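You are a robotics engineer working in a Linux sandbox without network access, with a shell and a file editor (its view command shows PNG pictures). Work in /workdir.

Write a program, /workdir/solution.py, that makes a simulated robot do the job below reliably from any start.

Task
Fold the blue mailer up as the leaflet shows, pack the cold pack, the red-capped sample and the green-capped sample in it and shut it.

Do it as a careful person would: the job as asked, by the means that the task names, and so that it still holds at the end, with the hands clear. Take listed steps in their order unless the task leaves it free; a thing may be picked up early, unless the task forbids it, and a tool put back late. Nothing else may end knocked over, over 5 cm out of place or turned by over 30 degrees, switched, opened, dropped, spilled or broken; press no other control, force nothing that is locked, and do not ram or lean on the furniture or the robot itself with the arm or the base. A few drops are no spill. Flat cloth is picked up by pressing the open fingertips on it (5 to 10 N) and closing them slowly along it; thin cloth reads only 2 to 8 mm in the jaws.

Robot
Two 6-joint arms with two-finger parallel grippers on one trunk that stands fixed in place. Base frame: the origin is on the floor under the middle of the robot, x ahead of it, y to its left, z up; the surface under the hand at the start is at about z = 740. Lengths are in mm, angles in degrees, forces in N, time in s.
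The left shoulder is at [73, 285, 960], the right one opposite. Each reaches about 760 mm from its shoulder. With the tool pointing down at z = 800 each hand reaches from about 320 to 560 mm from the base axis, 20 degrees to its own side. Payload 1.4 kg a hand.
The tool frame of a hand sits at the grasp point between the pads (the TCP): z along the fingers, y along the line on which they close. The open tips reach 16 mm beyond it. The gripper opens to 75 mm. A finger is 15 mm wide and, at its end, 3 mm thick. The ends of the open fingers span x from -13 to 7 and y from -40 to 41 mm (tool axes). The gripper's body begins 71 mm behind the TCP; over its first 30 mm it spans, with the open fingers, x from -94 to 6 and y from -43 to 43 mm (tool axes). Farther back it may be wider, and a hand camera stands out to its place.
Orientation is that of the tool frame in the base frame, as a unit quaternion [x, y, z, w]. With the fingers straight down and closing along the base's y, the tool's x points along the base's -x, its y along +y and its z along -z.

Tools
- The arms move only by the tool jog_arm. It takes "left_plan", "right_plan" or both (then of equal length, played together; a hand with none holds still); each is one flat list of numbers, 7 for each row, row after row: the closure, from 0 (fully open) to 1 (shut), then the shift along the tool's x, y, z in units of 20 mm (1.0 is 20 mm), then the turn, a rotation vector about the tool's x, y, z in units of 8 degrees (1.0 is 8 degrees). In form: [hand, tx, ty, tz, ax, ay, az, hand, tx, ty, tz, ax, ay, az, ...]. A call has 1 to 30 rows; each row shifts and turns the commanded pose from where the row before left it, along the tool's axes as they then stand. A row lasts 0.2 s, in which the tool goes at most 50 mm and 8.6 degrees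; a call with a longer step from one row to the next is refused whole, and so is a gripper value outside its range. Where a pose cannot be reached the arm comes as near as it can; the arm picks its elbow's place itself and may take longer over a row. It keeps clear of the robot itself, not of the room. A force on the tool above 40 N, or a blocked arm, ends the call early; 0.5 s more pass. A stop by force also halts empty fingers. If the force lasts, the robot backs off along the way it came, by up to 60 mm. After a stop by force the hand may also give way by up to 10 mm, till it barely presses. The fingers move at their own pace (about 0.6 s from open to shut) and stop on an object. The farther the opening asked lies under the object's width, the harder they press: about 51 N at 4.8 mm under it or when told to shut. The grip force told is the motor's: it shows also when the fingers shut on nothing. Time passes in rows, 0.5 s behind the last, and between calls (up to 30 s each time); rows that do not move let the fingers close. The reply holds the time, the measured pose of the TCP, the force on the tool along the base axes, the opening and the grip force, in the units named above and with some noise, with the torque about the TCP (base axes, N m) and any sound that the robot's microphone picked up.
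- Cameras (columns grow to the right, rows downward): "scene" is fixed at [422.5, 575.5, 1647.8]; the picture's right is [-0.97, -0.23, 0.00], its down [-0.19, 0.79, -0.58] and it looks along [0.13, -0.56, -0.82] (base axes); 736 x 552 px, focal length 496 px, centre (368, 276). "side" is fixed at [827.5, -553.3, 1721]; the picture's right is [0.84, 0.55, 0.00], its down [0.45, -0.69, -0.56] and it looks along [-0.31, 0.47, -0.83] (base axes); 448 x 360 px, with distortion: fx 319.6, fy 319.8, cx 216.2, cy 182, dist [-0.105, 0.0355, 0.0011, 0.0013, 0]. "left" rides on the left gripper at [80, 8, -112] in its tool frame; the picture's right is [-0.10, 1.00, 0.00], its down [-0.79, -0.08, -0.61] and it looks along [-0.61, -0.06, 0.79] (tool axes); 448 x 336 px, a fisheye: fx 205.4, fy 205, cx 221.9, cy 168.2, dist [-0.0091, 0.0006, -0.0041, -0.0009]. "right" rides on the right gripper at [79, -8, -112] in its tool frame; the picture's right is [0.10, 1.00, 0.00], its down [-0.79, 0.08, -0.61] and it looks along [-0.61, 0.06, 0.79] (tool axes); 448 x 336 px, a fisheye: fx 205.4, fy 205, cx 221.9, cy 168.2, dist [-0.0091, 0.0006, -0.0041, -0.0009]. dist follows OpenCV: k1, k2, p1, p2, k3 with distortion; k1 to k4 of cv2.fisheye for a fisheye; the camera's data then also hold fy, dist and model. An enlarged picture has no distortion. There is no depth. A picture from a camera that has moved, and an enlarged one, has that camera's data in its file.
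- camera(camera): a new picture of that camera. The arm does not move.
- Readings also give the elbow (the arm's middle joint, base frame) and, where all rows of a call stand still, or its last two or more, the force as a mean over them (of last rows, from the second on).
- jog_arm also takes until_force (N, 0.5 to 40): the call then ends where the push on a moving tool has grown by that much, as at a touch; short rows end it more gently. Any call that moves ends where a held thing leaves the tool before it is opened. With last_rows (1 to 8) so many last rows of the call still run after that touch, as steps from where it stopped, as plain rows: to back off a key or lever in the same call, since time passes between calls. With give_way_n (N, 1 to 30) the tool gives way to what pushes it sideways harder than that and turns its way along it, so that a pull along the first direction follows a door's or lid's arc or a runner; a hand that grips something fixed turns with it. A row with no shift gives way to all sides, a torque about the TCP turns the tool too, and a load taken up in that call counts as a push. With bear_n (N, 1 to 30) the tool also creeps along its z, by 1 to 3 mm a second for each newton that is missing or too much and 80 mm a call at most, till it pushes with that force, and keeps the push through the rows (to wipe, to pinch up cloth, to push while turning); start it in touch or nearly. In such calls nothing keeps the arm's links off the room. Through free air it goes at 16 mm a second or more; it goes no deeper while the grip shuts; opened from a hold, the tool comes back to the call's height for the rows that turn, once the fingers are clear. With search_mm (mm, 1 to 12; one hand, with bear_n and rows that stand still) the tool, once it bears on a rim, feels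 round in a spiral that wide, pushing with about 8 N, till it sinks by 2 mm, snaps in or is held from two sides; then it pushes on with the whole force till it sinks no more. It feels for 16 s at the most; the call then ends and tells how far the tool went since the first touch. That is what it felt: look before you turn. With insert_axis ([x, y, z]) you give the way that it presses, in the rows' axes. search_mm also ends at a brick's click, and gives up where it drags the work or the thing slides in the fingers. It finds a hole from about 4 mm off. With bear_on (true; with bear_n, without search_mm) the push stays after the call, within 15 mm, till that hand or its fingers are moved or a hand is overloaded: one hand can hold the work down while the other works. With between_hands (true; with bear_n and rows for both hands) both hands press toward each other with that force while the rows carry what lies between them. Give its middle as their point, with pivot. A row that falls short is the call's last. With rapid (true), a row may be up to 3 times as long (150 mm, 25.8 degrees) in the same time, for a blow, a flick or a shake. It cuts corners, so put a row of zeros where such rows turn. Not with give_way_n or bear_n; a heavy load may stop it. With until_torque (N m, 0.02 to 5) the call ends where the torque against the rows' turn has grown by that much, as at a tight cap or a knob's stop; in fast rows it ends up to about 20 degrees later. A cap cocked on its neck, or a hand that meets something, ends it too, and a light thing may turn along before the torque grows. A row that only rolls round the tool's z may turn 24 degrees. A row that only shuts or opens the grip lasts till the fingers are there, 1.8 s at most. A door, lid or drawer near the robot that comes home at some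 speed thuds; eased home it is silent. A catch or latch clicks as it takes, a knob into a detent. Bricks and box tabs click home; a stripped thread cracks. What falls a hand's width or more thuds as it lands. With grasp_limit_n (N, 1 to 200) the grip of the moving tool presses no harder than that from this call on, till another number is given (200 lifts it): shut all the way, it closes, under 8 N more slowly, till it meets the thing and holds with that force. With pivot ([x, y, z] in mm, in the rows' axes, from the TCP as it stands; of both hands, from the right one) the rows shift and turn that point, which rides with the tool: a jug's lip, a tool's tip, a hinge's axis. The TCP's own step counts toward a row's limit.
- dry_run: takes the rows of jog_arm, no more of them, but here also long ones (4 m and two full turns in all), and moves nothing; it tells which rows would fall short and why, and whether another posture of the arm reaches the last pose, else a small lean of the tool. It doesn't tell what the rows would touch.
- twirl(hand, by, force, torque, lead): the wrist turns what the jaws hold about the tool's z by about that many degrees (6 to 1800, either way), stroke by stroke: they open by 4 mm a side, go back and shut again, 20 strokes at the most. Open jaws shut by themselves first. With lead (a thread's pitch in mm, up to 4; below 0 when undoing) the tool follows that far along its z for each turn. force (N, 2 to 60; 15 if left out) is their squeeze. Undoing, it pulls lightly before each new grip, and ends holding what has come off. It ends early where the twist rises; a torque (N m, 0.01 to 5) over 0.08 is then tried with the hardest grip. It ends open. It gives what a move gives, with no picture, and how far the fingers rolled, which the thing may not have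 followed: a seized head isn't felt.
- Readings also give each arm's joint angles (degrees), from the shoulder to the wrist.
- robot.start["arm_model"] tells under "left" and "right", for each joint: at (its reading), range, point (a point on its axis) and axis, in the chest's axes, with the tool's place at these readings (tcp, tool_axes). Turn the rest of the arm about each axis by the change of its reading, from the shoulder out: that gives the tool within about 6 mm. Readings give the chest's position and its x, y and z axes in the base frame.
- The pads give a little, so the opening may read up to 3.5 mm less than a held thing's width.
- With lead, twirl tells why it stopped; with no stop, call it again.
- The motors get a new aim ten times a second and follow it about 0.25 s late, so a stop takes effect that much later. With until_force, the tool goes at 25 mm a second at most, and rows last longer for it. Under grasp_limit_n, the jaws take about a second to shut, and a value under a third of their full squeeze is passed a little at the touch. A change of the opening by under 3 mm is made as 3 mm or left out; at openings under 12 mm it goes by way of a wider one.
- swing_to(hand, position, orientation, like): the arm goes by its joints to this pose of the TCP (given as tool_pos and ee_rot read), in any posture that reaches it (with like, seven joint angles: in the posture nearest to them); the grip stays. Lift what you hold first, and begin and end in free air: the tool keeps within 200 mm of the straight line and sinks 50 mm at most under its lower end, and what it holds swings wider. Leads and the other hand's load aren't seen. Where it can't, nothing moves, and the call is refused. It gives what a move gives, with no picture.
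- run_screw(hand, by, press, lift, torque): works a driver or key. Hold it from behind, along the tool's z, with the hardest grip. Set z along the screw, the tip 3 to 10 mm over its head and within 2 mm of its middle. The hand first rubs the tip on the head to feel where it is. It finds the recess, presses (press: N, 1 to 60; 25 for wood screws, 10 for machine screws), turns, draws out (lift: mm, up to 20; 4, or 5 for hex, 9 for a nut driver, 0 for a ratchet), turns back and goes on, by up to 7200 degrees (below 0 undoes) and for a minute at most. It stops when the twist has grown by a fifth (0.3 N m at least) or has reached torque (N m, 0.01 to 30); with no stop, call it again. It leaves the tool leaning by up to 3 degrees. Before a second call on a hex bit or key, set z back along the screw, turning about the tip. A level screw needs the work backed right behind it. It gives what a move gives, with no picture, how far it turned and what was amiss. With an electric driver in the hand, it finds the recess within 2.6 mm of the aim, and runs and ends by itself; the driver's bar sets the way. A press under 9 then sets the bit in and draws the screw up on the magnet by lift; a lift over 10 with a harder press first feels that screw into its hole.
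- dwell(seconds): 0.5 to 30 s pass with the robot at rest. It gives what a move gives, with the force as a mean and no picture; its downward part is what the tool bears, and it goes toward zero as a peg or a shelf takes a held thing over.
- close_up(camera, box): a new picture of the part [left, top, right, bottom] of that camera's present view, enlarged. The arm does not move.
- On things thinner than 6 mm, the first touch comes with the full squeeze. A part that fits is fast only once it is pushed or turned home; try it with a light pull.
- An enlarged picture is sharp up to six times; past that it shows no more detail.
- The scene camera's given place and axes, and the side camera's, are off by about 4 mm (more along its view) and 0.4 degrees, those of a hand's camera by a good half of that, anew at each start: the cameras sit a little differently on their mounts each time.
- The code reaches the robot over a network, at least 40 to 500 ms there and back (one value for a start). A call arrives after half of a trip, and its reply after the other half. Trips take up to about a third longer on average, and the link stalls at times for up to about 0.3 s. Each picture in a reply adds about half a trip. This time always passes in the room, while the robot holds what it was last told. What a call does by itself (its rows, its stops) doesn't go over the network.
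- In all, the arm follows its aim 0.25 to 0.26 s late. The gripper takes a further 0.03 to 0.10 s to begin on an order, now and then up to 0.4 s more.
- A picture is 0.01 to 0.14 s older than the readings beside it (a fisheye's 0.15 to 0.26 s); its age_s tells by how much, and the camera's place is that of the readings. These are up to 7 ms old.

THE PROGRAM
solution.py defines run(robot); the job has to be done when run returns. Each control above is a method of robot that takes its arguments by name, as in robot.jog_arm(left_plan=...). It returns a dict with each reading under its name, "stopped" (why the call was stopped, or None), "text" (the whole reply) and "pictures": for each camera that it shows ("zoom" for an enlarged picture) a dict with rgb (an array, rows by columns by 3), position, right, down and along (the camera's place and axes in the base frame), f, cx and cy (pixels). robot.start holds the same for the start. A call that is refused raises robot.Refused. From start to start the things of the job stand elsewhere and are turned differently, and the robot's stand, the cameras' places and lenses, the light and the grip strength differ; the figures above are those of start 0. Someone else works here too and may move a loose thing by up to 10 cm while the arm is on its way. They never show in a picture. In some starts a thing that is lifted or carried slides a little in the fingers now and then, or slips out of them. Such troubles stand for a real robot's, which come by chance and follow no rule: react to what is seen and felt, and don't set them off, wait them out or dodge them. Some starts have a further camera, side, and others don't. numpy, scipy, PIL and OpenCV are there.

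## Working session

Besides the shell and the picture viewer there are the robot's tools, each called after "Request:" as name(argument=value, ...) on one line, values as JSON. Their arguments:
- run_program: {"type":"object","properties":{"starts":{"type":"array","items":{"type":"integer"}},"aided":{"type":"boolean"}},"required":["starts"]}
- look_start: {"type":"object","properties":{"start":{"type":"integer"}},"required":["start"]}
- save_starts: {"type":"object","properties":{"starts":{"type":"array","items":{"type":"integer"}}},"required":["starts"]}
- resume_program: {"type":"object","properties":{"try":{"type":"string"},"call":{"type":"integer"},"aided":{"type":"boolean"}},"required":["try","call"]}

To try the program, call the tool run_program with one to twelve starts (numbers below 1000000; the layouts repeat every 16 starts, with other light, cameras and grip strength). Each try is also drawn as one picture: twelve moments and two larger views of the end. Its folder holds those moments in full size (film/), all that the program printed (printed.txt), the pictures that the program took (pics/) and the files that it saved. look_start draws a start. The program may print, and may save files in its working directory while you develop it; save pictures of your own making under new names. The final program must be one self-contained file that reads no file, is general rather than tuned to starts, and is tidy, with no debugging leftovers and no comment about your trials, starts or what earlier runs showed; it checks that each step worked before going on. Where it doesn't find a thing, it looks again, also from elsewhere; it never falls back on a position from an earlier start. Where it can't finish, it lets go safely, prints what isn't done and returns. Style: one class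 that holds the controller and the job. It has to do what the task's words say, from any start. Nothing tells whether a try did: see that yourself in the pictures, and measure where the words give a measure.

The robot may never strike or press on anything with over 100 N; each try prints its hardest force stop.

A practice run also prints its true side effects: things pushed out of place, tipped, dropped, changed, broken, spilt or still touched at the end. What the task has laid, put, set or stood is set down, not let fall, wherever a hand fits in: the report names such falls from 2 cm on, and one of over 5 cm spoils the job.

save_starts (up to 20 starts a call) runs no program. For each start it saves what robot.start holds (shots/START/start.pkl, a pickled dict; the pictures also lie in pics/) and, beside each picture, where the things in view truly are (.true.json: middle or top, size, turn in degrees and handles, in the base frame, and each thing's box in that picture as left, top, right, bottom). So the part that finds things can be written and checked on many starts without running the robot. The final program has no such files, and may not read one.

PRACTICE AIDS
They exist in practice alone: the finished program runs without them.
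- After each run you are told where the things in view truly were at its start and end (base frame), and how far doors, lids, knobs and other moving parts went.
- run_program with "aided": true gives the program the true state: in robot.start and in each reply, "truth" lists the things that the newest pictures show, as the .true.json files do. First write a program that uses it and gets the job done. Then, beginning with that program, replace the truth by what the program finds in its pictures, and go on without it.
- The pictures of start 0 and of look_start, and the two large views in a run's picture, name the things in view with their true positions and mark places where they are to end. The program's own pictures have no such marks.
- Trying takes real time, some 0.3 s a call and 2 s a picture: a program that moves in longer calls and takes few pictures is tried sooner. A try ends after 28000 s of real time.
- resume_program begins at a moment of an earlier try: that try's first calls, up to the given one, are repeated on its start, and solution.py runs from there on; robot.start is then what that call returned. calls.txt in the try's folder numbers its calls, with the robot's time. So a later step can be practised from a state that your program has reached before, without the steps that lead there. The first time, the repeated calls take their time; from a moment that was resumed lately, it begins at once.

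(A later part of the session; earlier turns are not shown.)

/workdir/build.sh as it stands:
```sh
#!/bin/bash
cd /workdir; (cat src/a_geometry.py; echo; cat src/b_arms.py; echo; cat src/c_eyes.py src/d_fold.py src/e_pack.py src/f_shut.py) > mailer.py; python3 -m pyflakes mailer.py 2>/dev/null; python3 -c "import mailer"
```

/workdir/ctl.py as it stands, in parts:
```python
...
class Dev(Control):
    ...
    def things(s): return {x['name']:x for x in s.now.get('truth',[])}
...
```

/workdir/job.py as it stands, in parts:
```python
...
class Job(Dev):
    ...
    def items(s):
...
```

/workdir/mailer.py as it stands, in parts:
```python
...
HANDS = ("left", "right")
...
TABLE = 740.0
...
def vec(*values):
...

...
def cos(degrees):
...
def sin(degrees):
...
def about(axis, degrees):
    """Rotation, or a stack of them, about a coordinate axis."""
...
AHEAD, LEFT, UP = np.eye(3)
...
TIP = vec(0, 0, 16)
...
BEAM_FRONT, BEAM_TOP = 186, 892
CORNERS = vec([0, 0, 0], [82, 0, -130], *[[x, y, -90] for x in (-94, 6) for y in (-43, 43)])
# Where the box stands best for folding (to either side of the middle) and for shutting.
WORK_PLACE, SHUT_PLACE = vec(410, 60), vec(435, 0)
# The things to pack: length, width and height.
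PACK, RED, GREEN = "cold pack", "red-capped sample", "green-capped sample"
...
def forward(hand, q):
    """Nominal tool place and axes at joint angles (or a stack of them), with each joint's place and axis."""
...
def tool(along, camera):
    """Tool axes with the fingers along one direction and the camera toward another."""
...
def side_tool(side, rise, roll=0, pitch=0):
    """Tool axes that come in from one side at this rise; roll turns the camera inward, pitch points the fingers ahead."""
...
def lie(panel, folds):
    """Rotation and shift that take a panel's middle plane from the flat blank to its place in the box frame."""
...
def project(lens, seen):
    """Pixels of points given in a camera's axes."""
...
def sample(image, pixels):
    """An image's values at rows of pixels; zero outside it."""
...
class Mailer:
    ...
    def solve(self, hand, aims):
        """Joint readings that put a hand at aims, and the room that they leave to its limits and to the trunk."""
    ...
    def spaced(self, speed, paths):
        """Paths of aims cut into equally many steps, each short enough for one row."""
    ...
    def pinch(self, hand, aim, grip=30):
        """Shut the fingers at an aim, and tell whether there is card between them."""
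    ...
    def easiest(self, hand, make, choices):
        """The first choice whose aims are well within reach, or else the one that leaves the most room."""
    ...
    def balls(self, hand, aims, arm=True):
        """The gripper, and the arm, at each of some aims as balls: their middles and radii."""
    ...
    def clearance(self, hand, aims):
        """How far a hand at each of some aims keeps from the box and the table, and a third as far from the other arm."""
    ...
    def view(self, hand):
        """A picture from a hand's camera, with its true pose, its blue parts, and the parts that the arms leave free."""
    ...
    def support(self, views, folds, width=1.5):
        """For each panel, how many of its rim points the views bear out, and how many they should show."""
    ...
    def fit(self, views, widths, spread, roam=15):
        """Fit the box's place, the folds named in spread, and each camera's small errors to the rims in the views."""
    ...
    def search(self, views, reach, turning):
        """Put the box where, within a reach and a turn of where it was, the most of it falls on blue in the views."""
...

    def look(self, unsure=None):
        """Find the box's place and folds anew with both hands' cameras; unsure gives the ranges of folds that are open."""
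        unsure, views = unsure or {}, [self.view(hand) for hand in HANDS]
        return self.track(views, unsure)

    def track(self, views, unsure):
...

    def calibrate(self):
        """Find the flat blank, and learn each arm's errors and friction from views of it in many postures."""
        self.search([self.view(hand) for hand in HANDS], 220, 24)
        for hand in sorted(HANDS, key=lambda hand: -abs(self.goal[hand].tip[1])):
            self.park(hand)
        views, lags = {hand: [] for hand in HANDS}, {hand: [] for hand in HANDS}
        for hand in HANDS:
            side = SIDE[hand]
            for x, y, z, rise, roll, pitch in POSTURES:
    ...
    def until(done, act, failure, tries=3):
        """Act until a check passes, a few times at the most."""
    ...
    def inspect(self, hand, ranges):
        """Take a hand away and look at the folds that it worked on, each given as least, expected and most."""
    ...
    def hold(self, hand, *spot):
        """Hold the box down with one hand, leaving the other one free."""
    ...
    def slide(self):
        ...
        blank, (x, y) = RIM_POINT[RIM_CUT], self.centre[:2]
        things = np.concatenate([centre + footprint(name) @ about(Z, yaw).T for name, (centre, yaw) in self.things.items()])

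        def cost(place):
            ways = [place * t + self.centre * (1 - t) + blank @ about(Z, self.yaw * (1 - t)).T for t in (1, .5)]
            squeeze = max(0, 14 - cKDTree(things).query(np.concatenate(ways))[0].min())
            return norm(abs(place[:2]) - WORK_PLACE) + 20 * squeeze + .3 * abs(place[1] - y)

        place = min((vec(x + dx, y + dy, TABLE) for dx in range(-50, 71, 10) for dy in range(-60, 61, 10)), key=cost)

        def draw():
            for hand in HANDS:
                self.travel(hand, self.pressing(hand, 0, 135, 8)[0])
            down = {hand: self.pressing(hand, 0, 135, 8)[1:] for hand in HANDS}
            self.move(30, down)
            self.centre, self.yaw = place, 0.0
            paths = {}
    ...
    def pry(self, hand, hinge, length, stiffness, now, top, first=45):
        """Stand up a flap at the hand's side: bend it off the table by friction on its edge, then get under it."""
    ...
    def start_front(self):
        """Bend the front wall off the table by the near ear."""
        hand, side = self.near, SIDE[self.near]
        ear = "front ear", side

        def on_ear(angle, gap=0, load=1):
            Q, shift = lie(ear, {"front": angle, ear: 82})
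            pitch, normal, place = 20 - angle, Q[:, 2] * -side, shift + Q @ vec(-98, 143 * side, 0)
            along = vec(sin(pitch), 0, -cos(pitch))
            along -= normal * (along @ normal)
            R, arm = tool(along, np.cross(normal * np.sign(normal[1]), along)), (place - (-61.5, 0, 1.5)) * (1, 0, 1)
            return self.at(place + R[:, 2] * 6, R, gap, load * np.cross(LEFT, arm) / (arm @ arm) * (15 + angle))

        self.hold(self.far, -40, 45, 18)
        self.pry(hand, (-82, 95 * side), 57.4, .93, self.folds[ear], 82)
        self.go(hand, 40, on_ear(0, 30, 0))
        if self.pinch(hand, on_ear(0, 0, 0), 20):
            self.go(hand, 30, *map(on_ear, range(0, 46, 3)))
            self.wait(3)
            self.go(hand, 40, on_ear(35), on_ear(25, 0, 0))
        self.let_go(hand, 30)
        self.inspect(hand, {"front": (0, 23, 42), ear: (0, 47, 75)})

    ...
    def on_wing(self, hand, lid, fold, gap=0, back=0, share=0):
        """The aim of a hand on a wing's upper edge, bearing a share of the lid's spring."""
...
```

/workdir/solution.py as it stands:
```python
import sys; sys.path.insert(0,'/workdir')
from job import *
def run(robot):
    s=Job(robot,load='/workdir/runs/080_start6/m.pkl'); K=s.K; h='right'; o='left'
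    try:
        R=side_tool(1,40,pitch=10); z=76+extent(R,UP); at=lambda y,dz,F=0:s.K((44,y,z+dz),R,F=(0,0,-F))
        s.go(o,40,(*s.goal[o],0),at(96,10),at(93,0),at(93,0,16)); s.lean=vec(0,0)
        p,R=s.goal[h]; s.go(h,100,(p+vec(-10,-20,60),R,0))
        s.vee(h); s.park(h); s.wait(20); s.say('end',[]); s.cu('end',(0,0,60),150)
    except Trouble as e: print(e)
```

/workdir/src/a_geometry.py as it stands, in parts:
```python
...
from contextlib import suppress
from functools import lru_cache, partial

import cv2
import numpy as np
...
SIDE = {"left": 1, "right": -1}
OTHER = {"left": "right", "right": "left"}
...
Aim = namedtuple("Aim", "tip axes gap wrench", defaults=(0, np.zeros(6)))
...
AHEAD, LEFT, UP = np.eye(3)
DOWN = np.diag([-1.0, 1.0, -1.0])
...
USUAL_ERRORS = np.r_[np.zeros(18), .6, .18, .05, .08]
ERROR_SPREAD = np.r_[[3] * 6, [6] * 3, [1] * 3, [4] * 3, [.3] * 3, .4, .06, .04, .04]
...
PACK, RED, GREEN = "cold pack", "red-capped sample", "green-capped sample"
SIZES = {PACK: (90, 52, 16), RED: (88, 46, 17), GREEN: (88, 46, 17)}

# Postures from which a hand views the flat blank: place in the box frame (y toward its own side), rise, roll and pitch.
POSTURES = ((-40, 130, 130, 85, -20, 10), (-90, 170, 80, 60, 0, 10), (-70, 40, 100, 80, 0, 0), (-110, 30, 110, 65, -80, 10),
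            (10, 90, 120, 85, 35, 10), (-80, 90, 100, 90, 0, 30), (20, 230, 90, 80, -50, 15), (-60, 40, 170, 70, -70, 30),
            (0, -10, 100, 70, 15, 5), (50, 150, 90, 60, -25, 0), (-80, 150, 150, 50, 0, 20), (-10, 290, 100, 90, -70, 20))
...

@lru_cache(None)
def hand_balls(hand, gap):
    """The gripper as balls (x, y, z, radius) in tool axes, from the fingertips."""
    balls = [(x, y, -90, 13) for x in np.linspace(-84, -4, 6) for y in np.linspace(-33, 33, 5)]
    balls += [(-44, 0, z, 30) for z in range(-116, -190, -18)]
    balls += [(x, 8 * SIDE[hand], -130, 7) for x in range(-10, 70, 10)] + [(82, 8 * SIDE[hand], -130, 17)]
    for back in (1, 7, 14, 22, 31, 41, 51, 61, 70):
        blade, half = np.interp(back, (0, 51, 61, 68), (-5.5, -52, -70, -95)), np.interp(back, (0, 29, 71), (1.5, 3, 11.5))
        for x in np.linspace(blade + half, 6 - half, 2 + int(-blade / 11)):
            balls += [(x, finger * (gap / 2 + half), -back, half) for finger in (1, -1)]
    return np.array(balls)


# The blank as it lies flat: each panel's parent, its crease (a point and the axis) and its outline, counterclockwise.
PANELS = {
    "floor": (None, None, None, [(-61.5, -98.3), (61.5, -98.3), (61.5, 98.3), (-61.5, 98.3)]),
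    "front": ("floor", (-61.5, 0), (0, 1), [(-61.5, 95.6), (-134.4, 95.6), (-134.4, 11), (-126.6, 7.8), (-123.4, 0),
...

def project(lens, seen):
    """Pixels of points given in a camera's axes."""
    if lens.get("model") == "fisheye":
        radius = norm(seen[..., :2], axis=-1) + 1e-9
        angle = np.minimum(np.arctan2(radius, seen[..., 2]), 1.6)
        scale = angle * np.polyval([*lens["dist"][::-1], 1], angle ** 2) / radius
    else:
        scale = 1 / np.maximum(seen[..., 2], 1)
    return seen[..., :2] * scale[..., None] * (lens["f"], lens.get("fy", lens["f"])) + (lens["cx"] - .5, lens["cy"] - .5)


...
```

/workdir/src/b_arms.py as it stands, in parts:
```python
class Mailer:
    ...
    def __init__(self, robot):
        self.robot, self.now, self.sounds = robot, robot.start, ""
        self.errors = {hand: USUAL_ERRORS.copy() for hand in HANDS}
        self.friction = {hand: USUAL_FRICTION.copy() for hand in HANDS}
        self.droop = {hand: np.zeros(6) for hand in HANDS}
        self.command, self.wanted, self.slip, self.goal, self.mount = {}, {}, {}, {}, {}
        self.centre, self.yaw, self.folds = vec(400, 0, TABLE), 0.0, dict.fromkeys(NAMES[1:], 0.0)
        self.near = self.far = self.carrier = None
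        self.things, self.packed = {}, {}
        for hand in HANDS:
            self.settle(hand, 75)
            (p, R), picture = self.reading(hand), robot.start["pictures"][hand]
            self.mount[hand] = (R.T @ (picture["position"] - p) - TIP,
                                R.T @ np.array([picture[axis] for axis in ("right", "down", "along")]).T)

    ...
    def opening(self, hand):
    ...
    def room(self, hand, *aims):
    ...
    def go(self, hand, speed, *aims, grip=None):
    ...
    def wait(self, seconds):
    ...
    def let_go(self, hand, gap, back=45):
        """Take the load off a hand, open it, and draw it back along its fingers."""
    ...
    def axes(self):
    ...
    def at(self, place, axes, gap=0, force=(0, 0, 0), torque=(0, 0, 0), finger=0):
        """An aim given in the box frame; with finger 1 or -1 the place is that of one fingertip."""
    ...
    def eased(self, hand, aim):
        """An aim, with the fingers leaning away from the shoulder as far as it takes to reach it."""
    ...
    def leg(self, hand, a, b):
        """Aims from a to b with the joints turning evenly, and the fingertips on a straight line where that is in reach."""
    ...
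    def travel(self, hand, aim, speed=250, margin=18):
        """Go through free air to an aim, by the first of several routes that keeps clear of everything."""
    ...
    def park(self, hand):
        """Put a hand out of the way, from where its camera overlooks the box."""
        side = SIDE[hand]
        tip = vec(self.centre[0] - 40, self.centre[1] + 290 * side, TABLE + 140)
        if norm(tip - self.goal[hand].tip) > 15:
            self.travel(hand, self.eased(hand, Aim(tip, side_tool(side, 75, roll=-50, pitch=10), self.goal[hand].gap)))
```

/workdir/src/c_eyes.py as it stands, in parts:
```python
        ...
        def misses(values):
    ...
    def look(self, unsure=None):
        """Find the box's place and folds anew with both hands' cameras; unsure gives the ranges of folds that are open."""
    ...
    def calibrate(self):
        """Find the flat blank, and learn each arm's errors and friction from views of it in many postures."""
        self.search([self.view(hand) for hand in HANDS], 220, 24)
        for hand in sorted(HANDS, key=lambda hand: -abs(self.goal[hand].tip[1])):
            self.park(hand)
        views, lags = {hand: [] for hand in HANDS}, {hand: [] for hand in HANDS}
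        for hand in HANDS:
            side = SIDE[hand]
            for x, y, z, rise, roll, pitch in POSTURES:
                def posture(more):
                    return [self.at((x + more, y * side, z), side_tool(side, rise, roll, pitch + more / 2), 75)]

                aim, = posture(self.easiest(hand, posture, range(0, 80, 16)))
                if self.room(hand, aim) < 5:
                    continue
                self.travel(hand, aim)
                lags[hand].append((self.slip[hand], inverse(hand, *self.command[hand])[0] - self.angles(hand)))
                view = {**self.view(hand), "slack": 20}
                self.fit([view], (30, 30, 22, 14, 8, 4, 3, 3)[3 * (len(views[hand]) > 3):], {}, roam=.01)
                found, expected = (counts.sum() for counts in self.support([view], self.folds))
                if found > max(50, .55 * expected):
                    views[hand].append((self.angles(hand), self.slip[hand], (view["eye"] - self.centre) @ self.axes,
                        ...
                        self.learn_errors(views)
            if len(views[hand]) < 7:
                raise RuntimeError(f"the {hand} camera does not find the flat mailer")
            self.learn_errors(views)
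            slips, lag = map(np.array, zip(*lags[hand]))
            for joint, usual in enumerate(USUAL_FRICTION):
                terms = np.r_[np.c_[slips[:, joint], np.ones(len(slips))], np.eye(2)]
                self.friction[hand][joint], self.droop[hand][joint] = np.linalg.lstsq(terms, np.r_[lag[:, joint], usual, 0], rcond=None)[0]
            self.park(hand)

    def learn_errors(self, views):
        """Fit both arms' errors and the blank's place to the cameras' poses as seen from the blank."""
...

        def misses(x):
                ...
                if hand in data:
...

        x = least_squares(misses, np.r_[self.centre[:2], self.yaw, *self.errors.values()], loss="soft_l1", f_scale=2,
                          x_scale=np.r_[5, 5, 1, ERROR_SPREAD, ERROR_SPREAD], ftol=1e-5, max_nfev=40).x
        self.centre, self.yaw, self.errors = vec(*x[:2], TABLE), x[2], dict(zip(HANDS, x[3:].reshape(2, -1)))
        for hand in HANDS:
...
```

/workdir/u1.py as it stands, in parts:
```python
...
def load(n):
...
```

View /tmp/a.png

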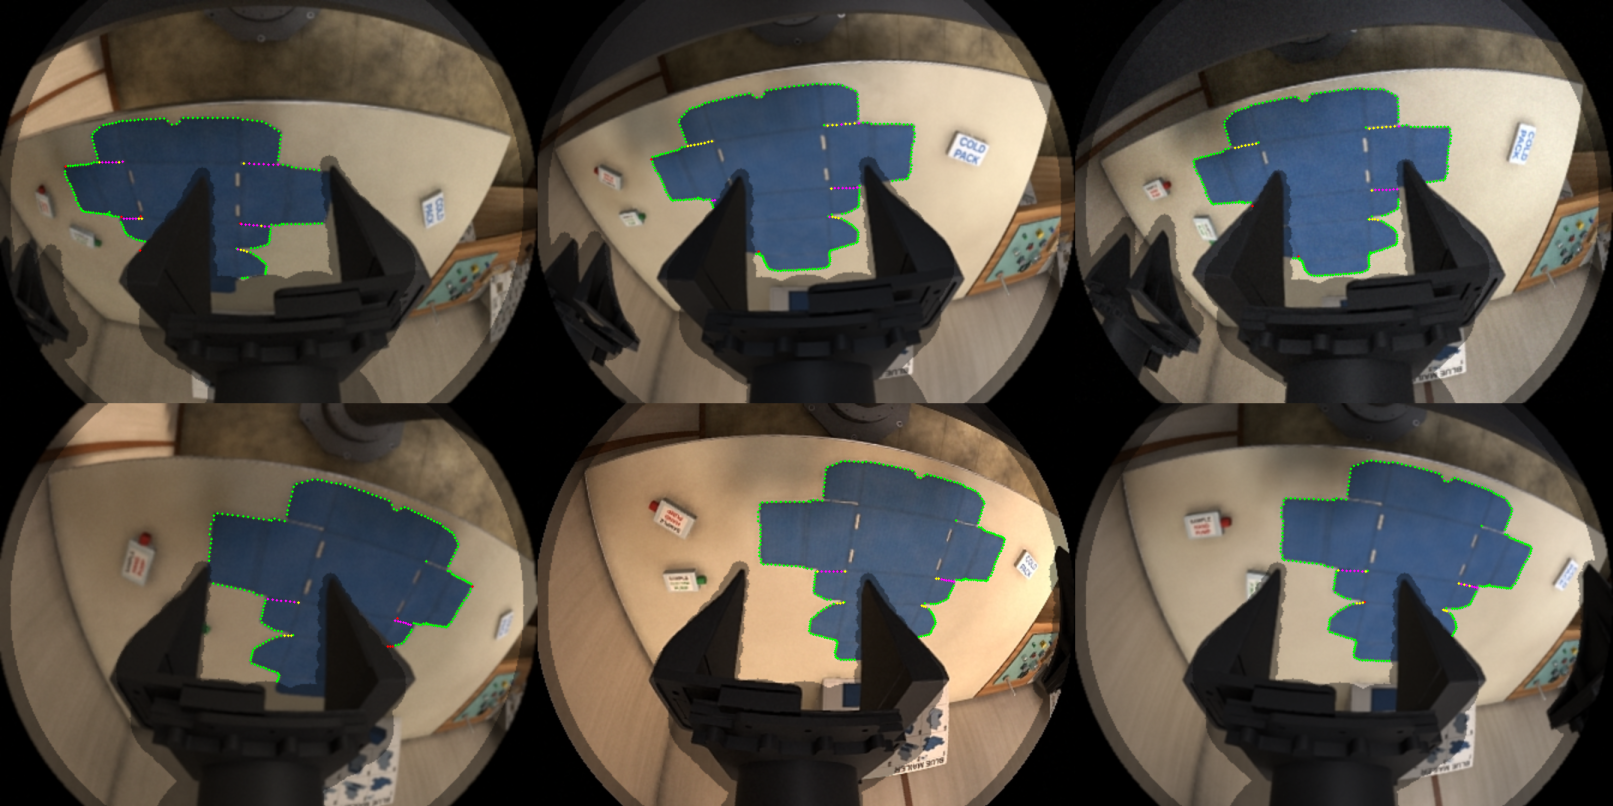

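```bash
cd /workdir && cat > u2.py <<'E'
from u1 import *
def prep(n):
    m,t=load(n); V=[m.view(h) for h in HANDS]; b=t['blue mailer']; m.search(V,220,24)
    for v in V:
        v['slack']=20; m.fit([v],(30,30,22,14,8,4,3,3),{},roam=.01)
        Q=about(Z,b['yaw']+90-m.yaw); v['eye']=Q@(v['eye']-m.centre)+(*b['centre'][:2],TABLE); v['frame']=Q@v['frame']
    m.centre,m.yaw=vec(*b['centre'][:2],TABLE),b['yaw']+90
    return m,t,V
if __name__=='__main__':
    rows=[]
    for n in (0,3,4,5,9,13,14,15):
        m,t,V=prep(n); row=[]
        for name,v in ((PACK,V[0]),(RED,V[1]),(GREEN,V[1])):
            c=t[name]['centre']; g=np.mgrid[-80:80,-80:80,0:1].transpose(2,1,3,0)[:,:,0]@about(Z,t[name]['yaw']).T+(c[0],c[1],757)
            im=sample(v['colour'],project(v['lens'],(g-v['eye'])@v['frame'])); L=np.log(im+5); L-=np.median(L.reshape(-1,3),0)
            f=np.stack([(L[...,0]-L[...,1])*3,(L[...,1]-(L[...,0]+L[...,2])/2)*5,(L[...,2]-L[...,0])*2.5],-1)
            row+=[im,np.clip(f*255+60,0,255)]
        rows.append(np.hstack(row))
    cv2.imwrite('/tmp/a.png',np.vstack(rows)[...,::-1])
E
python3 u2.py
```

```text
[ WARN:0@4.673] global loadsave.cpp:1063 imwrite_ Unsupported depth image for selected encoder is fallbacked to CV_8U.
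```

View /tmp/a.png

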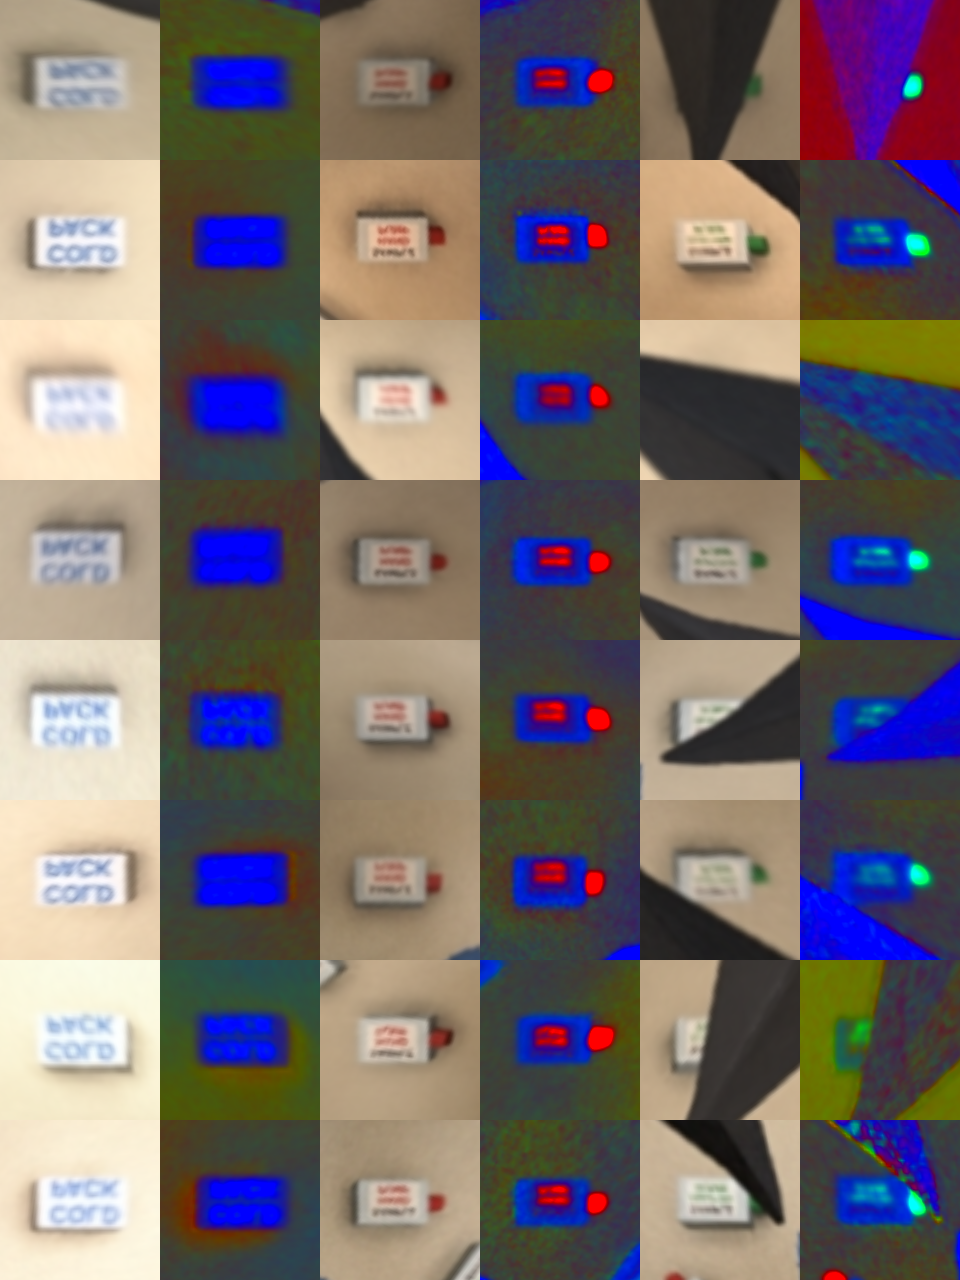

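```bash
cd /workdir && cat > src/e_pack.py <<'E'

    # Packing

    @staticmethod
    def match(view, name, middle, reach):
        """How well a view shows a thing within a reach of a place, and the thing's middle and yaw there."""
        steps = np.arange(-reach - 60, reach + 61, 2.)
        grid = np.stack(np.broadcast_arrays(steps[None], steps[:, None], 13.), -1) + middle
        pixels = project(view["lens"], (grid - view["eye"]) @ view["frame"])
        free, light = sample(view["free"], pixels), np.log(sample(view["colour"], pixels) + 5)
        bare = (free > .9) & (sample(view["blue"], pixels) < .1)
        if bare.sum() < 500:
            return 0, middle, 0
        red, green, blue = (light - np.median(light[bare], 0)).transpose(2, 0, 1)
        usable = free * (1 - cv2.morphologyEx(np.float32((blue - red > .55) & (red < -.6)), cv2.MORPH_OPEN, np.ones((5, 5))))
        odd = np.clip(np.maximum(blue - red, abs(green - red) * 1.3) / .2, 0, 1) * usable
        ink = {PACK: blue - (red + green) / 2 - .15, RED: red - green - .08, GREEN: green - np.maximum(red, blue - .2) - .08}[name]
        ink = np.clip(ink / .2, 0, 1) * usable

        def placed(yaw):
            shape, mark = stencils(name, yaw)
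            scores = np.sqrt(np.maximum(cv2.matchTemplate(odd, shape, cv2.TM_CCORR), 0)
                             * np.sqrt(np.maximum(cv2.matchTemplate(ink, mark, cv2.TM_CCORR), 0)))
            _, score, _, (column, row) = cv2.minMaxLoc(scores)
            return score, vec(middle[0] + steps[column + 30], middle[1] + steps[row + 30], middle[2]), yaw

        yaw = max(map(placed, range(0, 360, 12)), key=itemgetter(0))[2]
        return max(map(placed, range(yaw - 10, yaw + 11, 2)), key=itemgetter(0))

    def find(self, name):
        """Look for a thing on the table: where it was last seen, else beside the mailer, from several places."""
        hand = CARRIER[name]
        spots = [self.centre + self.axes @ vec(x, y * SIDE[hand], 0) for x, y in ((20, 370), (-20, 230), (150, 330), (40, 480), (0, 0))]
        for spot in [self.things[name][0]] * (name in self.things) + spots:
            viewpoint = self.eased(hand, Aim(spot + (25, 0, 140 + 60 * (norm(spot - self.centre) < 200)), DOWN, 75))
            if self.room(hand, viewpoint) > 2:
                self.travel(hand, viewpoint)
                score, *place = self.match(self.view(hand), name, spot, 170)
                if score > SEEN:
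                    self.things[name] = place
                    return
        raise RuntimeError(f"the {name} is not found")

    def survey(self):
        self.until(lambda: self.calibrated, self.calibrate, "the cameras do not agree on the flat mailer")
        for name in SIZES:
            self.find(name)

    def pick(self, name):
        """Take a thing by its long sides and lift it a little; looks again from just above it."""
        hand, width = CARRIER[name], SIZES[name][1]

        def grasp(heading, height, gap):
            Q = about(Z, heading)
            return Aim(self.things[name][0] + Q @ GRIP + UP * height, Q @ CARRY, gap)

        def heading():
            return max(self.things[name][1] + np.arange(-720, 361, 180),
                       key=lambda a: min(25, self.room(hand, grasp(a, 0, 0), grasp(a, 60, 0))) - abs(a) / 30)

        self.find(name)
        for _ in range(3):
            self.travel(hand, grasp(heading(), 50, 75))
            score, centre, yaw = self.match(self.view(hand), name, self.things[name][0], 110)
            if score < SEEN:
                return
            moved, self.things[name] = norm(centre - self.things[name][0]), (centre, yaw)
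            if moved < 12:
                break
        way, gap = heading(), min(75, width + 20)
        self.go(hand, 80, grasp(way, 24, gap))
        self.go(hand, 40, grasp(way, 0, gap))
        self.go(hand, 40, grasp(way, 0, 0), grip=20)
        self.wait(.6)
        self.load = name if abs(self.opening(hand) - width) < 6 else None
        if self.load:
            self.go(hand, 80, grasp(way, 36, 0))
        else:
            self.let_go(hand, 75)

    def put(self, name, y, tilt):
        """Carry the held thing low to the box, over its wall and down onto its floor, and let go of it there."""
        hand, width = CARRIER[name], SIZES[name][1]

        def holding(y, height, lean=0, gap=0):
            Q = about(X, lean)
            return self.at(vec(4, y, 3 + height + width / 2 * abs(Q[2, 1])) + Q @ GRIP, Q @ CARRY, gap)

        beside, over = 165 * SIDE[hand], y * .65
        for speed, aims in ((120, self.leg(hand, self.goal[hand], holding(beside, 36))), (120, [holding(beside, 92)]),
                            (120, [holding(over, 92)]), (80, [holding(over, 26)]), (40, [holding(y, 20, tilt), holding(y, 0, tilt)])):
            if abs(self.opening(hand) - width) > 6:
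                self.load = None
                return
            self.go(hand, speed, *aims)
        gap = self.opening(hand) + 5
        self.go(hand, 40, holding(y, 0, tilt, gap))
        self.wait(.5)
        self.load, self.things[name] = None, (self.centre + self.axes @ vec(4, y, 3), self.yaw)
        self.go(hand, 60, holding(y - tilt * .3, 20, tilt, gap))
        self.go(hand, 150, holding(over, 50, 0, gap), holding(over, 100, 0, gap))

    def in_box(self, name):
        """Where across the box a thing lies in it, as seen from above; None if it is not there."""
        hand = CARRIER[name]
        self.travel(hand, self.eased(hand, self.at((20, 0, 130), about(Y, 12) @ DOWN, 75)))
        score, centre, _ = self.match(self.view(hand), name, self.centre + 3 * UP, 70)
        x, y, _ = (centre - self.centre) @ self.axes
        return y if score > SEEN and abs(x) < 20 and abs(y) < 66 else None

    def pack(self):
        """Lay the three things side by side, the outer ones first."""
        def stow(name):
            self.park(OTHER[CARRIER[name]])
            self.look()
            self.pick(name)
            if self.load:
                y = {PACK: 54, RED: -57}.get(name) or (self.packed[PACK] - 26 + self.packed[RED] + 23) / 2
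                self.put(name, y, {PACK: 12, RED: -12, GREEN: 0}[name])
                self.packed[name] = self.in_box(name)

        for name in SIZES:
            self.until(lambda: self.packed.get(name) is not None, partial(stow, name), f"the {name} does not get into the box", 5)
        self.park(HANDS[0])
        self.inspect(HANDS[1], {"back": (81, 88, 93), "lid": (-15, -3, 9)})
E
python3 - <<'E'
p='/workdir/src/a_geometry.py'; s=open(p).read()
s=s.replace("from functools import lru_cache, partial\n","from functools import lru_cache, partial\nfrom operator import itemgetter\n")
s=s.replace('''GREEN: (88, 46, 17)}
''','''GREEN: (88, 46, 17)}
CARRIER = {PACK: "left", RED: "right", GREEN: "right"}
CARRY, GRIP = about(Y, -27) @ DOWN, vec(-7, 0, 7)
SEEN = .5
''')
s=s.replace('''def project(lens''','''@lru_cache(None)
def stencils(name, yaw):
    """Weights, 2 mm to the cell, for a thing's shape against its surroundings and for where its colour lies."""
    u, v = np.tensordot(about(Z, -yaw)[:2, :2], np.mgrid[-60:61:2, -60:61:2][::-1], 1)
    length, width, _ = SIZES[name]

    def block(start, end, half, more=0):
        return np.clip((np.minimum(np.minimum(u - start, end - u), half - abs(v)) + more) / 3 + .5, 0, 1)

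    parts = [(-length / 2, length / 2, width / 2)] if name == PACK else [(-length / 2, 26, width / 2), (26, length / 2, 10)]
    shape, wider = (np.max([block(*part, more) for part in parts], 0) for more in (0, 8))
    mark = block(*parts[-1], -2)
    return np.float32(shape / shape.sum() - .8 * (wider - shape) / (wider - shape).sum()), np.float32(mark / mark.sum())


def project(lens''')
open(p,'w').write(s)
p='/workdir/src/b_arms.py'; s=open(p).read()
s=s.replace("self.near = self.far = self.carrier = None","self.near = self.far = self.load = self.calibrated = None")
open(p,'w').write(s)
p='/workdir/src/c_eyes.py'; s=open(p).read()
s=s.replace('''        x = least_squares(misses, np.r_[self.centre[:2], self.yaw, *self.errors.values()], loss="soft_l1", f_scale=2,
                          x_scale=np.r_[5, 5, 1, ERROR_SPREAD, ERROR_SPREAD], ftol=1e-5, max_nfev=40).x
''','''        x = least_squares(misses, np.r_[self.centre[:2], self.yaw, *self.errors.values()], loss="soft_l1", f_scale=2,
                          x_scale=np.r_[5, 5, 1, ERROR_SPREAD, ERROR_SPREAD], ftol=1e-5, max_nfev=40).x
''')
s=s.replace('''self.goal[hand].gap)
''','''self.goal[hand].gap)
        return np.sqrt(np.mean(misses(x)[2 * len(USUAL_ERRORS):] ** 2))
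''')
s=s.replace('''            if len(views[hand]) < 7:
                raise RuntimeError(f"the {hand} camera does not find the flat mailer")
            self.learn_errors(views)
''','''            self.park(hand)
            if len(views[hand]) < 7 or self.learn_errors(views) > 2.5:
                self.errors = {hand: USUAL_ERRORS.copy() for hand in HANDS}
                return
''')
s=s.replace('''rcond=None)[0]
            self.park(hand)
''','''rcond=None)[0]
        self.calibrated = True
''')
open(p,'w').write(s)
E
./build.sh; cat > u3.py <<'E'
from u2 import *
for n in range(16):
    m,t,V=prep(n); o=str(n); t0=time.time()
    for name,v in ((PACK,V[0]),(RED,V[1]),(GREEN,V[1])):
        sc,c,yaw=m.match(v,name,m.centre+m.axes@vec(20,370*SIDE[CARRIER[name]],0),170); k=180 if name==PACK else 360
        o+=f" | {sc:.2f} {(c-t[name]['centre'])[:2]} {(yaw-t[name]['yaw']+k/2)%k-k/2:.0f}"
    o+=' || wrong '+' '.join('%.2f'%m.match(v,name,m.centre+m.axes@vec(20,-370*SIDE[CARRIER[name]],0),170)[0] for name,v in ((PACK,V[1]),(RED,V[0]),(GREEN,V[0])))
    print(o,'%.1fs'%(time.time()-t0))
E
python3 u3.py
```

```text
0 | 0.74 [1.8 5.7] 1 | 0.73 [-3.9 -0.5] -1 | 0.26 [45.1 43.5] 124 || wrong 0.31 0.00 0.00 0.3s
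1 | 0.77 [-0.1  4.8] 0 | 0.79 [-0.2 -2.7] -1 | 0.74 [ 0.8 -2.7] 4 || wrong 0.48 0.00 0.14 0.3s
2 | 0.73 [-5.  5.] 2 | 0.77 [1. 0.] 1 | 0.79 [3. 1.] 1 || wrong 0.36 0.00 0.18 0.3s
3 | 0.78 [1. 3.] 0 | 0.78 [-1. -2.] -1 | 0.78 [-1. -1.] 1 || wrong 0.46 0.01 0.00 0.3s
4 | 0.67 [0. 8.] 1 | 0.72 [-2. -6.] -1 | 0.16 [-170.    1.] -178 || wrong 0.35 0.04 0.22 0.3s
5 | 0.73 [-2.8  6.8] 0 | 0.76 [ 3.7 -5.3] 0 | 0.78 [ 4.7 -4.3] -1 || wrong 0.48 0.00 0.00 0.3s
6 | 0.74 [1. 4.] -2 | 0.77 [ 3. -3.] 1 | 0.73 [-7. -6.] -11 || wrong 0.39 0.01 0.24 0.3s
7 | 0.74 [3.2 4.8] -1 | 0.77 [-2.3  3.7] -3 | 0.75 [-7.3 -1.3] -6 || wrong 0.44 0.00 0.00 0.3s
8 | 0.69 [-0.7  6.4] 0 | 0.76 [-2.4 -0.5] 0 | 0.62 [-1.4 -6.5] 5 || wrong 0.32 0.15 0.00 0.3s
9 | 0.69 [-3.1  5.1] 1 | 0.77 [ 3.1 -0.5] 0 | 0.40 [-34.9  -4.5] -9 || wrong 0.29 0.02 0.02 0.3s
10 | 0.75 [-2.  5.] 1 | 0.77 [-2. -2.] 1 | 0.79 [-1. -3.] -1 || wrong 0.48 0.00 0.00 0.3s
11 | 0.69 [-2.7  6.4] 0 | 0.77 [0.6 0.5] -1 | 0.34 [-23.4 -16.5] -78 || wrong 0.43 0.27 0.33 0.3s
12 | 0.75 [1. 4.] 0 | 0.77 [1. 0.] 1 | 0.78 [ 2. -6.] 2 || wrong 0.46 0.27 0.09 0.3s
13 | 0.79 [2.9 4.8] -2 | 0.77 [-0.2  0.3] -1 | 0.71 [-0.2 -7.7] -2 || wrong 0.45 0.00 0.00 0.3s
14 | 0.68 [-1.  4.] 1 | 0.76 [0. 0.] 0 | 0.36 [-33.  -3.] -68 || wrong 0.33 0.07 0.00 0.3s
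15 | 0.71 [0.1 7.5] 0 | 0.76 [ 2.8 -0.7] 1 | 0.44 [  5.8 -30.7] -13 || wrong 0.38 0.25 0.00 0.3s
```

```bash
cd /workdir && python3 - <<'E'
p='/workdir/src/e_pack.py'; s=open(p).read()
s=s.replace("steps[:, None], 13.)","steps[:, None], 15.)").replace("(red + green) / 2 - .15","(red + green) / 2 - .2")
open(p,'w').write(s)
p='/workdir/src/a_geometry.py'; s=open(p).read()
s=s.replace("SEEN = .5\n","SEEN = .55\n")
open(p,'w').write(s)
p='/workdir/src/c_eyes.py'; s=open(p).read()
a=s.index("    def look(self"); b=s.index("    def calibrate")
s=s[:a]+'''    def track(self, views, ranges):
        """Fit the box to views, trying each fold in ranges over its range; tells what share of the rims then agree."""
        def agreement(name, angle):
            found, expected = self.support(views, {**self.folds, name: angle}, 2)
            return (found - .45 * expected).sum()

        self.fit(views, (12, 6, 3), {})
        for name, (least, _, most) in ranges.items():
            self.folds[name] = max(range(round(least), round(most) + 1, 3), key=partial(agreement, name))
        self.fit(views, (5, 3, 2), {name: 6 if name in ranges else 2 for name, angle in self.folds.items() if angle or name in ranges})
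        found, expected = self.support(views, self.folds)
        return found.sum() / (expected.sum() + 10)

    def look(self, ranges=None):
        """Find the box's place and folds anew with both hands' cameras."""
        self.track([self.view(hand) for hand in HANDS], ranges or {})

'''+s[b:]
open(p,'w').write(s)
E
./build.sh; cat > dry.py <<'E'
"offline reach / clearance check of the whole chain"
import sys,traceback
from u1 import *
import mailer
class Dry(Mailer):
    def __init__(s,n,place=None):
        m,s.t=load(n); s.__dict__.update(m.__dict__); b=s.t['blue mailer']; s.centre,s.yaw=vec(*b['centre'][:2],TABLE),b['yaw']+90
        s.things={k:(vec(*s.t[k]['centre'][:2],TABLE),s.t[k]['yaw']) for k in SIZES}; s.stat={}; s.calls=0; s.rowsn=0; s.pics=0; s.place=place; s.hold_w={}
    def note(s,key,v):
        f=[x.name for x in traceback.extract_stack() if x.filename.endswith('mailer.py') and x.name not in('until','go','braced','move','run','<lambda>')]
        k=(key,'/'.join(f[-3:])); s.stat[k]=min(s.stat.get(k,999),v)
    def pose(s,h): return s.goal[h][:2]
    def angles(s,h): return s.solve(h,[s.goal[h]])[0][0]
    def opening(s,h): return max(s.goal[h].gap,s.hold_w.get(h,2.2))
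    def wait(s,t): s.calls+=1
    def look(s,r=None): s.pics+=2
    def survey(s):
        for h in sorted(HANDS,key=lambda h:-abs(s.goal[h].tip[1])): s.park(h)
    def view(s,h): s.pics+=1
    def match(s,v,name,*a): return (1,*s.things[name])
    def pick(s,name): s.hold_w[CARRIER[name]]=SIZES[name][1]; super().pick(name)
    def put(s,name,*a): super().put(name,*a); s.hold_w={}
    def slide(s):
        if s.place is None: super().slide()
        else:
            d=vec(*s.place[:2],TABLE)-s.centre; s.centre=s.centre+d; s.yaw=s.place[2]; s.near,s.far=HANDS[::1 if s.centre[1]>0 else -1]
            for h in HANDS: s.goal[h]=s.goal[h]._replace(tip=s.goal[h].tip+(0,d[1],0)); s.wanted[h]=s.angles(h); s.command[h]=forward(h,s.wanted[h])[:2]
        s.at_work=(s.centre[:2].round(),s.yaw)
    def move(s,speed,paths,grip=None,stops=2):
        steps=s.spaced(speed,paths); s.sounds='click click'
        for h,a in steps.items(): s.note('room',s.room(h,*a))
        plans={h:s.rows(h,a) for h,a in steps.items()}; n=len(next(iter(plans.values()))); s.calls+=-(-n//30); s.rowsn+=n
        for i in sorted({*range(0,n,3),n-1}):
            B=[s.balls(h,[steps[h][i] if h in steps else s.goal[h]]) for h in HANDS]
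            s.note('hands',(norm(B[0][0][0][:,None]-B[1][0][0][None],axis=2)-B[0][1][:,None]-B[1][1]).min())
            cmd={h:plans[h][i][1][2] if h in plans else s.command[h] for h in HANDS}
            B=[s.balls(h,[Aim(p+R@TIP,R,(steps[h][i] if h in steps else s.goal[h]).gap)]) for h,(p,R) in cmd.items()]
            s.note('cmd',(norm(B[0][0][0][:,None]-B[1][0][0][None],axis=2)-B[0][1][:,None]-B[1][1]).min())
            for h in plans:
                p,R=cmd[h]; c=p+(CORNERS+TIP)@R.T; s.note('beam',np.maximum(c[:,0]-BEAM_FRONT,c[:,2]-BEAM_TOP).min())
        for h,r in plans.items(): s.wanted[h],s.slip[h],s.command[h],s.goal[h]=r[-1][1]
    def go(s,h,speed,*a,grip=None):
        if speed==125: s.note('route',s.clearance(h,a).min())
        super().go(h,speed,*a,grip=grip)
LIM=dict(room=5,hands=22,cmd=22,beam=5,route=99)
def one(n,place=None):
    d=Dry(n,place); t0=time.time(); bad=[]
    for name,step in d.steps():
        try: step()
        except RuntimeError as e: bad.append(f'FAIL {name}: {e} {[x.name for x in traceback.extract_tb(e.__traceback__)][1:-1]}'); break
    print(n,getattr(d,'at_work',''),f'calls {d.calls} rows {d.rowsn} pics {d.pics} {time.time()-t0:.0f}s',*bad,'; '.join(f'{k} {w} {v:.0f}' for (k,w),v in d.stat.items() if v<LIM[k]),flush=True)
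if __name__=='__main__':
    for a in sys.argv[1:]:
        a=eval(a); one(*a) if isinstance(a,tuple) else one(a)
E
python3 dry.py 6 0
```

```text
6 (array([399.,  61.]), 0.0) calls 11 rows 119 pics 2 1s FAIL raise the front wall: the left hand cannot reach [303. 162. 783.] ['raise_front', 'until', 'start_front', 'go', 'go', 'move'] room raise_front/start_front -2
0 (array([405., -75.]), 0.0) calls 19 rows 198 pics 4 1s FAIL raise the front wall: the right hand cannot reach [ 309. -176.  783.] ['raise_front', 'until', 'start_front', 'go', 'go', 'move'] room raise_front/start_front 1
```

```bash
cd /workdir && cat > u4.py <<'E'
from dry import *
d=Dry(6)
for x in (385,400,415,435):
  for y in (26,60,99):
    d.centre=vec(x,y,TABLE); side=1; ear=('front ear',1)
    def on_ear(angle,p0):
        Q, shift = lie(ear, {"front": angle, ear: 82})
        pitch, normal, place = p0 - angle, Q[:, 2] * -side, shift + Q @ vec(-98, 143 * side, 0)
        along = vec(sin(pitch), 0, -cos(pitch)); along -= normal * (along @ normal)
        R= tool(along, np.cross(normal * np.sign(normal[1]), along))
        return d.at(place + R[:, 2] * 6, R, 0)
    print(x,y,[(p0,round(d.room('left',on_ear(0,p0))),round(d.room('left',on_ear(45,p0)))) for p0 in (15,20,25,30,35)],d.solve('left',[on_ear(45,20)])[0])
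E
python3 u4.py; sed -n '/^def run/,$p' runs/039_start6/solution.py | cut -c1-400
```

```text
385 26 [(15, -3, 14), (20, -8, 20), (25, -13, 27), (30, -16, 33), (35, -18, 39)] [[-21.   48.5  -5.2  67.6 -15.7 -22.5]]
385 60 [(15, -3, 15), (20, -8, 21), (25, -13, 27), (30, -16, 33), (35, -18, 39)] [[-16.4  46.7  -1.7  66.9 -14.1 -18.1]]
385 99 [(15, -3, 15), (20, -8, 21), (25, -13, 27), (30, -16, 33), (35, -18, 39)] [[-10.9  45.3   1.2  66.7 -12.  -12.9]]
400 26 [(15, 2, 11), (20, -2, 18), (25, -5, 24), (30, -8, 30), (35, -11, 37)] [[-20.2  51.5 -10.9  70.4 -15.5 -21.8]]
400 60 [(15, 2, 12), (20, -2, 18), (25, -5, 25), (30, -8, 31), (35, -11, 37)] [[-15.8  49.6  -7.1  69.6 -13.9 -17.6]]
400 99 [(15, 2, 12), (20, -2, 19), (25, -5, 25), (30, -8, 31), (35, -11, 37)] [[-10.5  48.2  -4.2  69.3 -11.8 -12.5]]
415 26 [(15, 10, 7), (20, 6, 14), (25, 2, 21), (30, -1, 28), (35, -3, 34)] [[-19.6  54.7 -17.   73.5 -15.2 -21.2]]
415 60 [(15, 10, 8), (20, 6, 15), (25, 2, 22), (30, -1, 29), (35, -3, 35)] [[-15.3  52.7 -13.   72.6 -13.7 -17.1]]
415 99 [(15, 10, 9), (20, 6, 16), (25, 2, 23), (30, -1, 29), (35, -3, 35)] [[-10.2  51.2 -10.   72.1 -11.7 -12.2]]
435 26 [(15, 20, 2), (20, 16, 10), (25, 12, 17), (30, 9, 24), (35, 7, 31)] [[-18.7  59.4 -26.2  78.2 -14.9 -20.4]]
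435 60 [(15, 20, 3), (20, 16, 11), (25, 12, 18), (30, 9, 25), (35, 7, 32)] [[-14.6  57.2 -21.8  77.  -13.4 -16.4]]
435 99 [(15, 20, 4), (20, 16, 12), (25, 12, 19), (30, 9, 26), (35, 7, 33)] [[ -9.7  55.6 -18.5  76.3 -11.5 -11.8]]
def run(robot):
    s=Job(robot,load='/workdir/runs/038_start6/s1.pkl'); K=s.K
    try:
        on=s.lift('left','front',45,20,-25,-98,a=(82,82),grip=20); s.cu('up'); s.go('left',40,on(35),on(25,0,0)); s.move(60,200,left=[on(25,30,0)]); s.wait(.5); s.rise('left',130); s.say('done',[]); s.cu('done'); s.save('s2')
    except Trouble as e: print(e)
```

```bash
cd /workdir && python3 - <<'E'
p='/workdir/src/d_fold.py'; s=open(p).read()
a=s.index("        def on_ear(angle, gap=0, load=1):"); b=s.index("        self.let_go(hand, 30)\n        self.inspect(hand, {\"front\"")
s=s[:a]+'''        def on_ear(pitch, angle, gap=0, load=1):
            Q, shift = lie(ear, {"front": angle, ear: 82})
            normal, place, along = Q[:, 2] * -side, shift + Q @ vec(-98, 143 * side, 0), vec(sin(pitch - angle), 0, -cos(pitch - angle))
            along -= normal * (along @ normal)
            R, arm = tool(along, np.cross(normal * side, along)), (place - (-61.5, 0, 1.5)) * (1, 0, 1)
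            return self.at(place + R[:, 2] * 6, R, gap, load * np.cross(LEFT, arm) / (arm @ arm) * (15 + angle))

        self.hold(self.far, -40, 45, 18)
        self.pry(hand, (-82, 95 * side), 57.4, .93, self.folds[ear], 82)
        holding = partial(on_ear, self.easiest(hand, lambda pitch: (on_ear(pitch, 0), on_ear(pitch, 45)), range(24, 2, -2)))
        self.go(hand, 40, holding(0, 30, 0))
        if self.pinch(hand, holding(0, 0, 0), 20):
            self.go(hand, 30, *map(holding, range(0, 46, 3)))
            self.wait(3)
            self.go(hand, 40, holding(35), holding(25, 0, 0))
'''+s[b:]
s=s.replace("range(-50, 71, 10)","range(-46, 67, 7)")
open(p,'w').write(s)
p='/workdir/src/a_geometry.py'; s=open(p).read()
s=s.replace("vec(410, 60)","vec(415, 60)")
open(p,'w').write(s)
E
./build.sh; python3 - <<'E'
from mailer import *
for side in (1,-1):
    Q,_=lie(('front ear',side),{'front':20,('front ear',side):82}); n=Q[:,2]*-side; print(side,n,np.sign(n[1]))
E
python3 dry.py 6 0
```

```text
1 [-0.0476      0.99026807 -0.13077994] 1.0
-1 [0.0476     0.99026807 0.13077994] 1.0
6 (array([416.,  61.]), 0.0) calls 227 rows 1978 pics 51 10s FAIL fold the wings: the left hand finds no free way to [489. 224. 932.] ['fold_wings'] route stow/in_box/travel -14; route pick/find/travel -13; route inspect/park/travel -13
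0 (array([417., -75.]), 0.0) calls 19 rows 197 pics 4 1s FAIL raise the front wall: the right hand cannot reach [ 323. -174.  784.] ['raise_front', 'until', 'start_front', 'go', 'go', 'move'] room raise_front/start_front -59
```

```bash
cd /workdir && python3 - <<'E'
p='/workdir/src/d_fold.py'; s=open(p).read()
s=s.replace("np.cross(normal * side, along)","np.cross(normal, along)")
open(p,'w').write(s)
p='/workdir/src/e_pack.py'; s=open(p).read()
s=s.replace("self.at((20, 0, 130), about(Y, 12) @ DOWN, 75)","self.at((-10, 95 * SIDE[hand], 105), side_tool(SIDE[hand], 65, 55, 10))")
open(p,'w').write(s)
E
./build.sh; cat > u4.py <<'E'
from dry import *
d=Dry(6); d.centre=vec(416,61,TABLE); d.survey()
d.folds.update({'front':88,'back':88,**{(k,s):90 for k in('front ear','back ear','outer','top','inner') for s in (1,-1)}})
for h in HANDS:
    a=d.on_wing(h,-4,0,36,50); print(a.axes,d.solve(h,[a]),d.solve(h,[d.goal[h]])); r=d.leg(h,d.goal[h],a); print(d.clearance(h,r),d.solve(h,r)[1])
E
python3 u4.py; python3 dry.py 0
```

```text
[[-0.   1.  -0.1]
 [ 0.8  0.  -0.5]
 [-0.5 -0.1 -0.8]] (array([[ -1.7,  42.7, -35.3,  86.5, -33.3,  87.9]]), array([1.5])) (array([[ 11.9,  11. ,  20.9,  51.3, -16.8,  62.2]]), array([36.7]))
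[124.9 117.8 112.7 100.7  87.   73.4  60.3  49.6  41.7  32.4] [33.1 29.6 26.1 22.6 19.1 15.6 12.   8.5  5.   1.5]
[[-0.  -1.  -0.1]
 [-0.8  0.   0.5]
 [-0.5  0.1 -0.8]] (array([[ 16.9,  45.1, -39.4,  78.2,  33. , -69.8]]), array([9.8])) (array([[ 10.2,   9.2,  23.4,  44.8,  13.1, -39.6]]), array([43.2]))
[123.7 113.8 105.7  99.2  86.4  73.6  61.1  49.3  40.4  36.9  33. ] [41.1 38.9 36.6 34.2 31.6 28.8 25.8 22.5 18.9 14.7  9.8]
0 (array([417., -75.]), 0.0) calls 228 rows 1999 pics 51 9s FAIL fold the wings: the right hand finds no free way to [ 490. -238.  932.] ['fold_wings'] 
```

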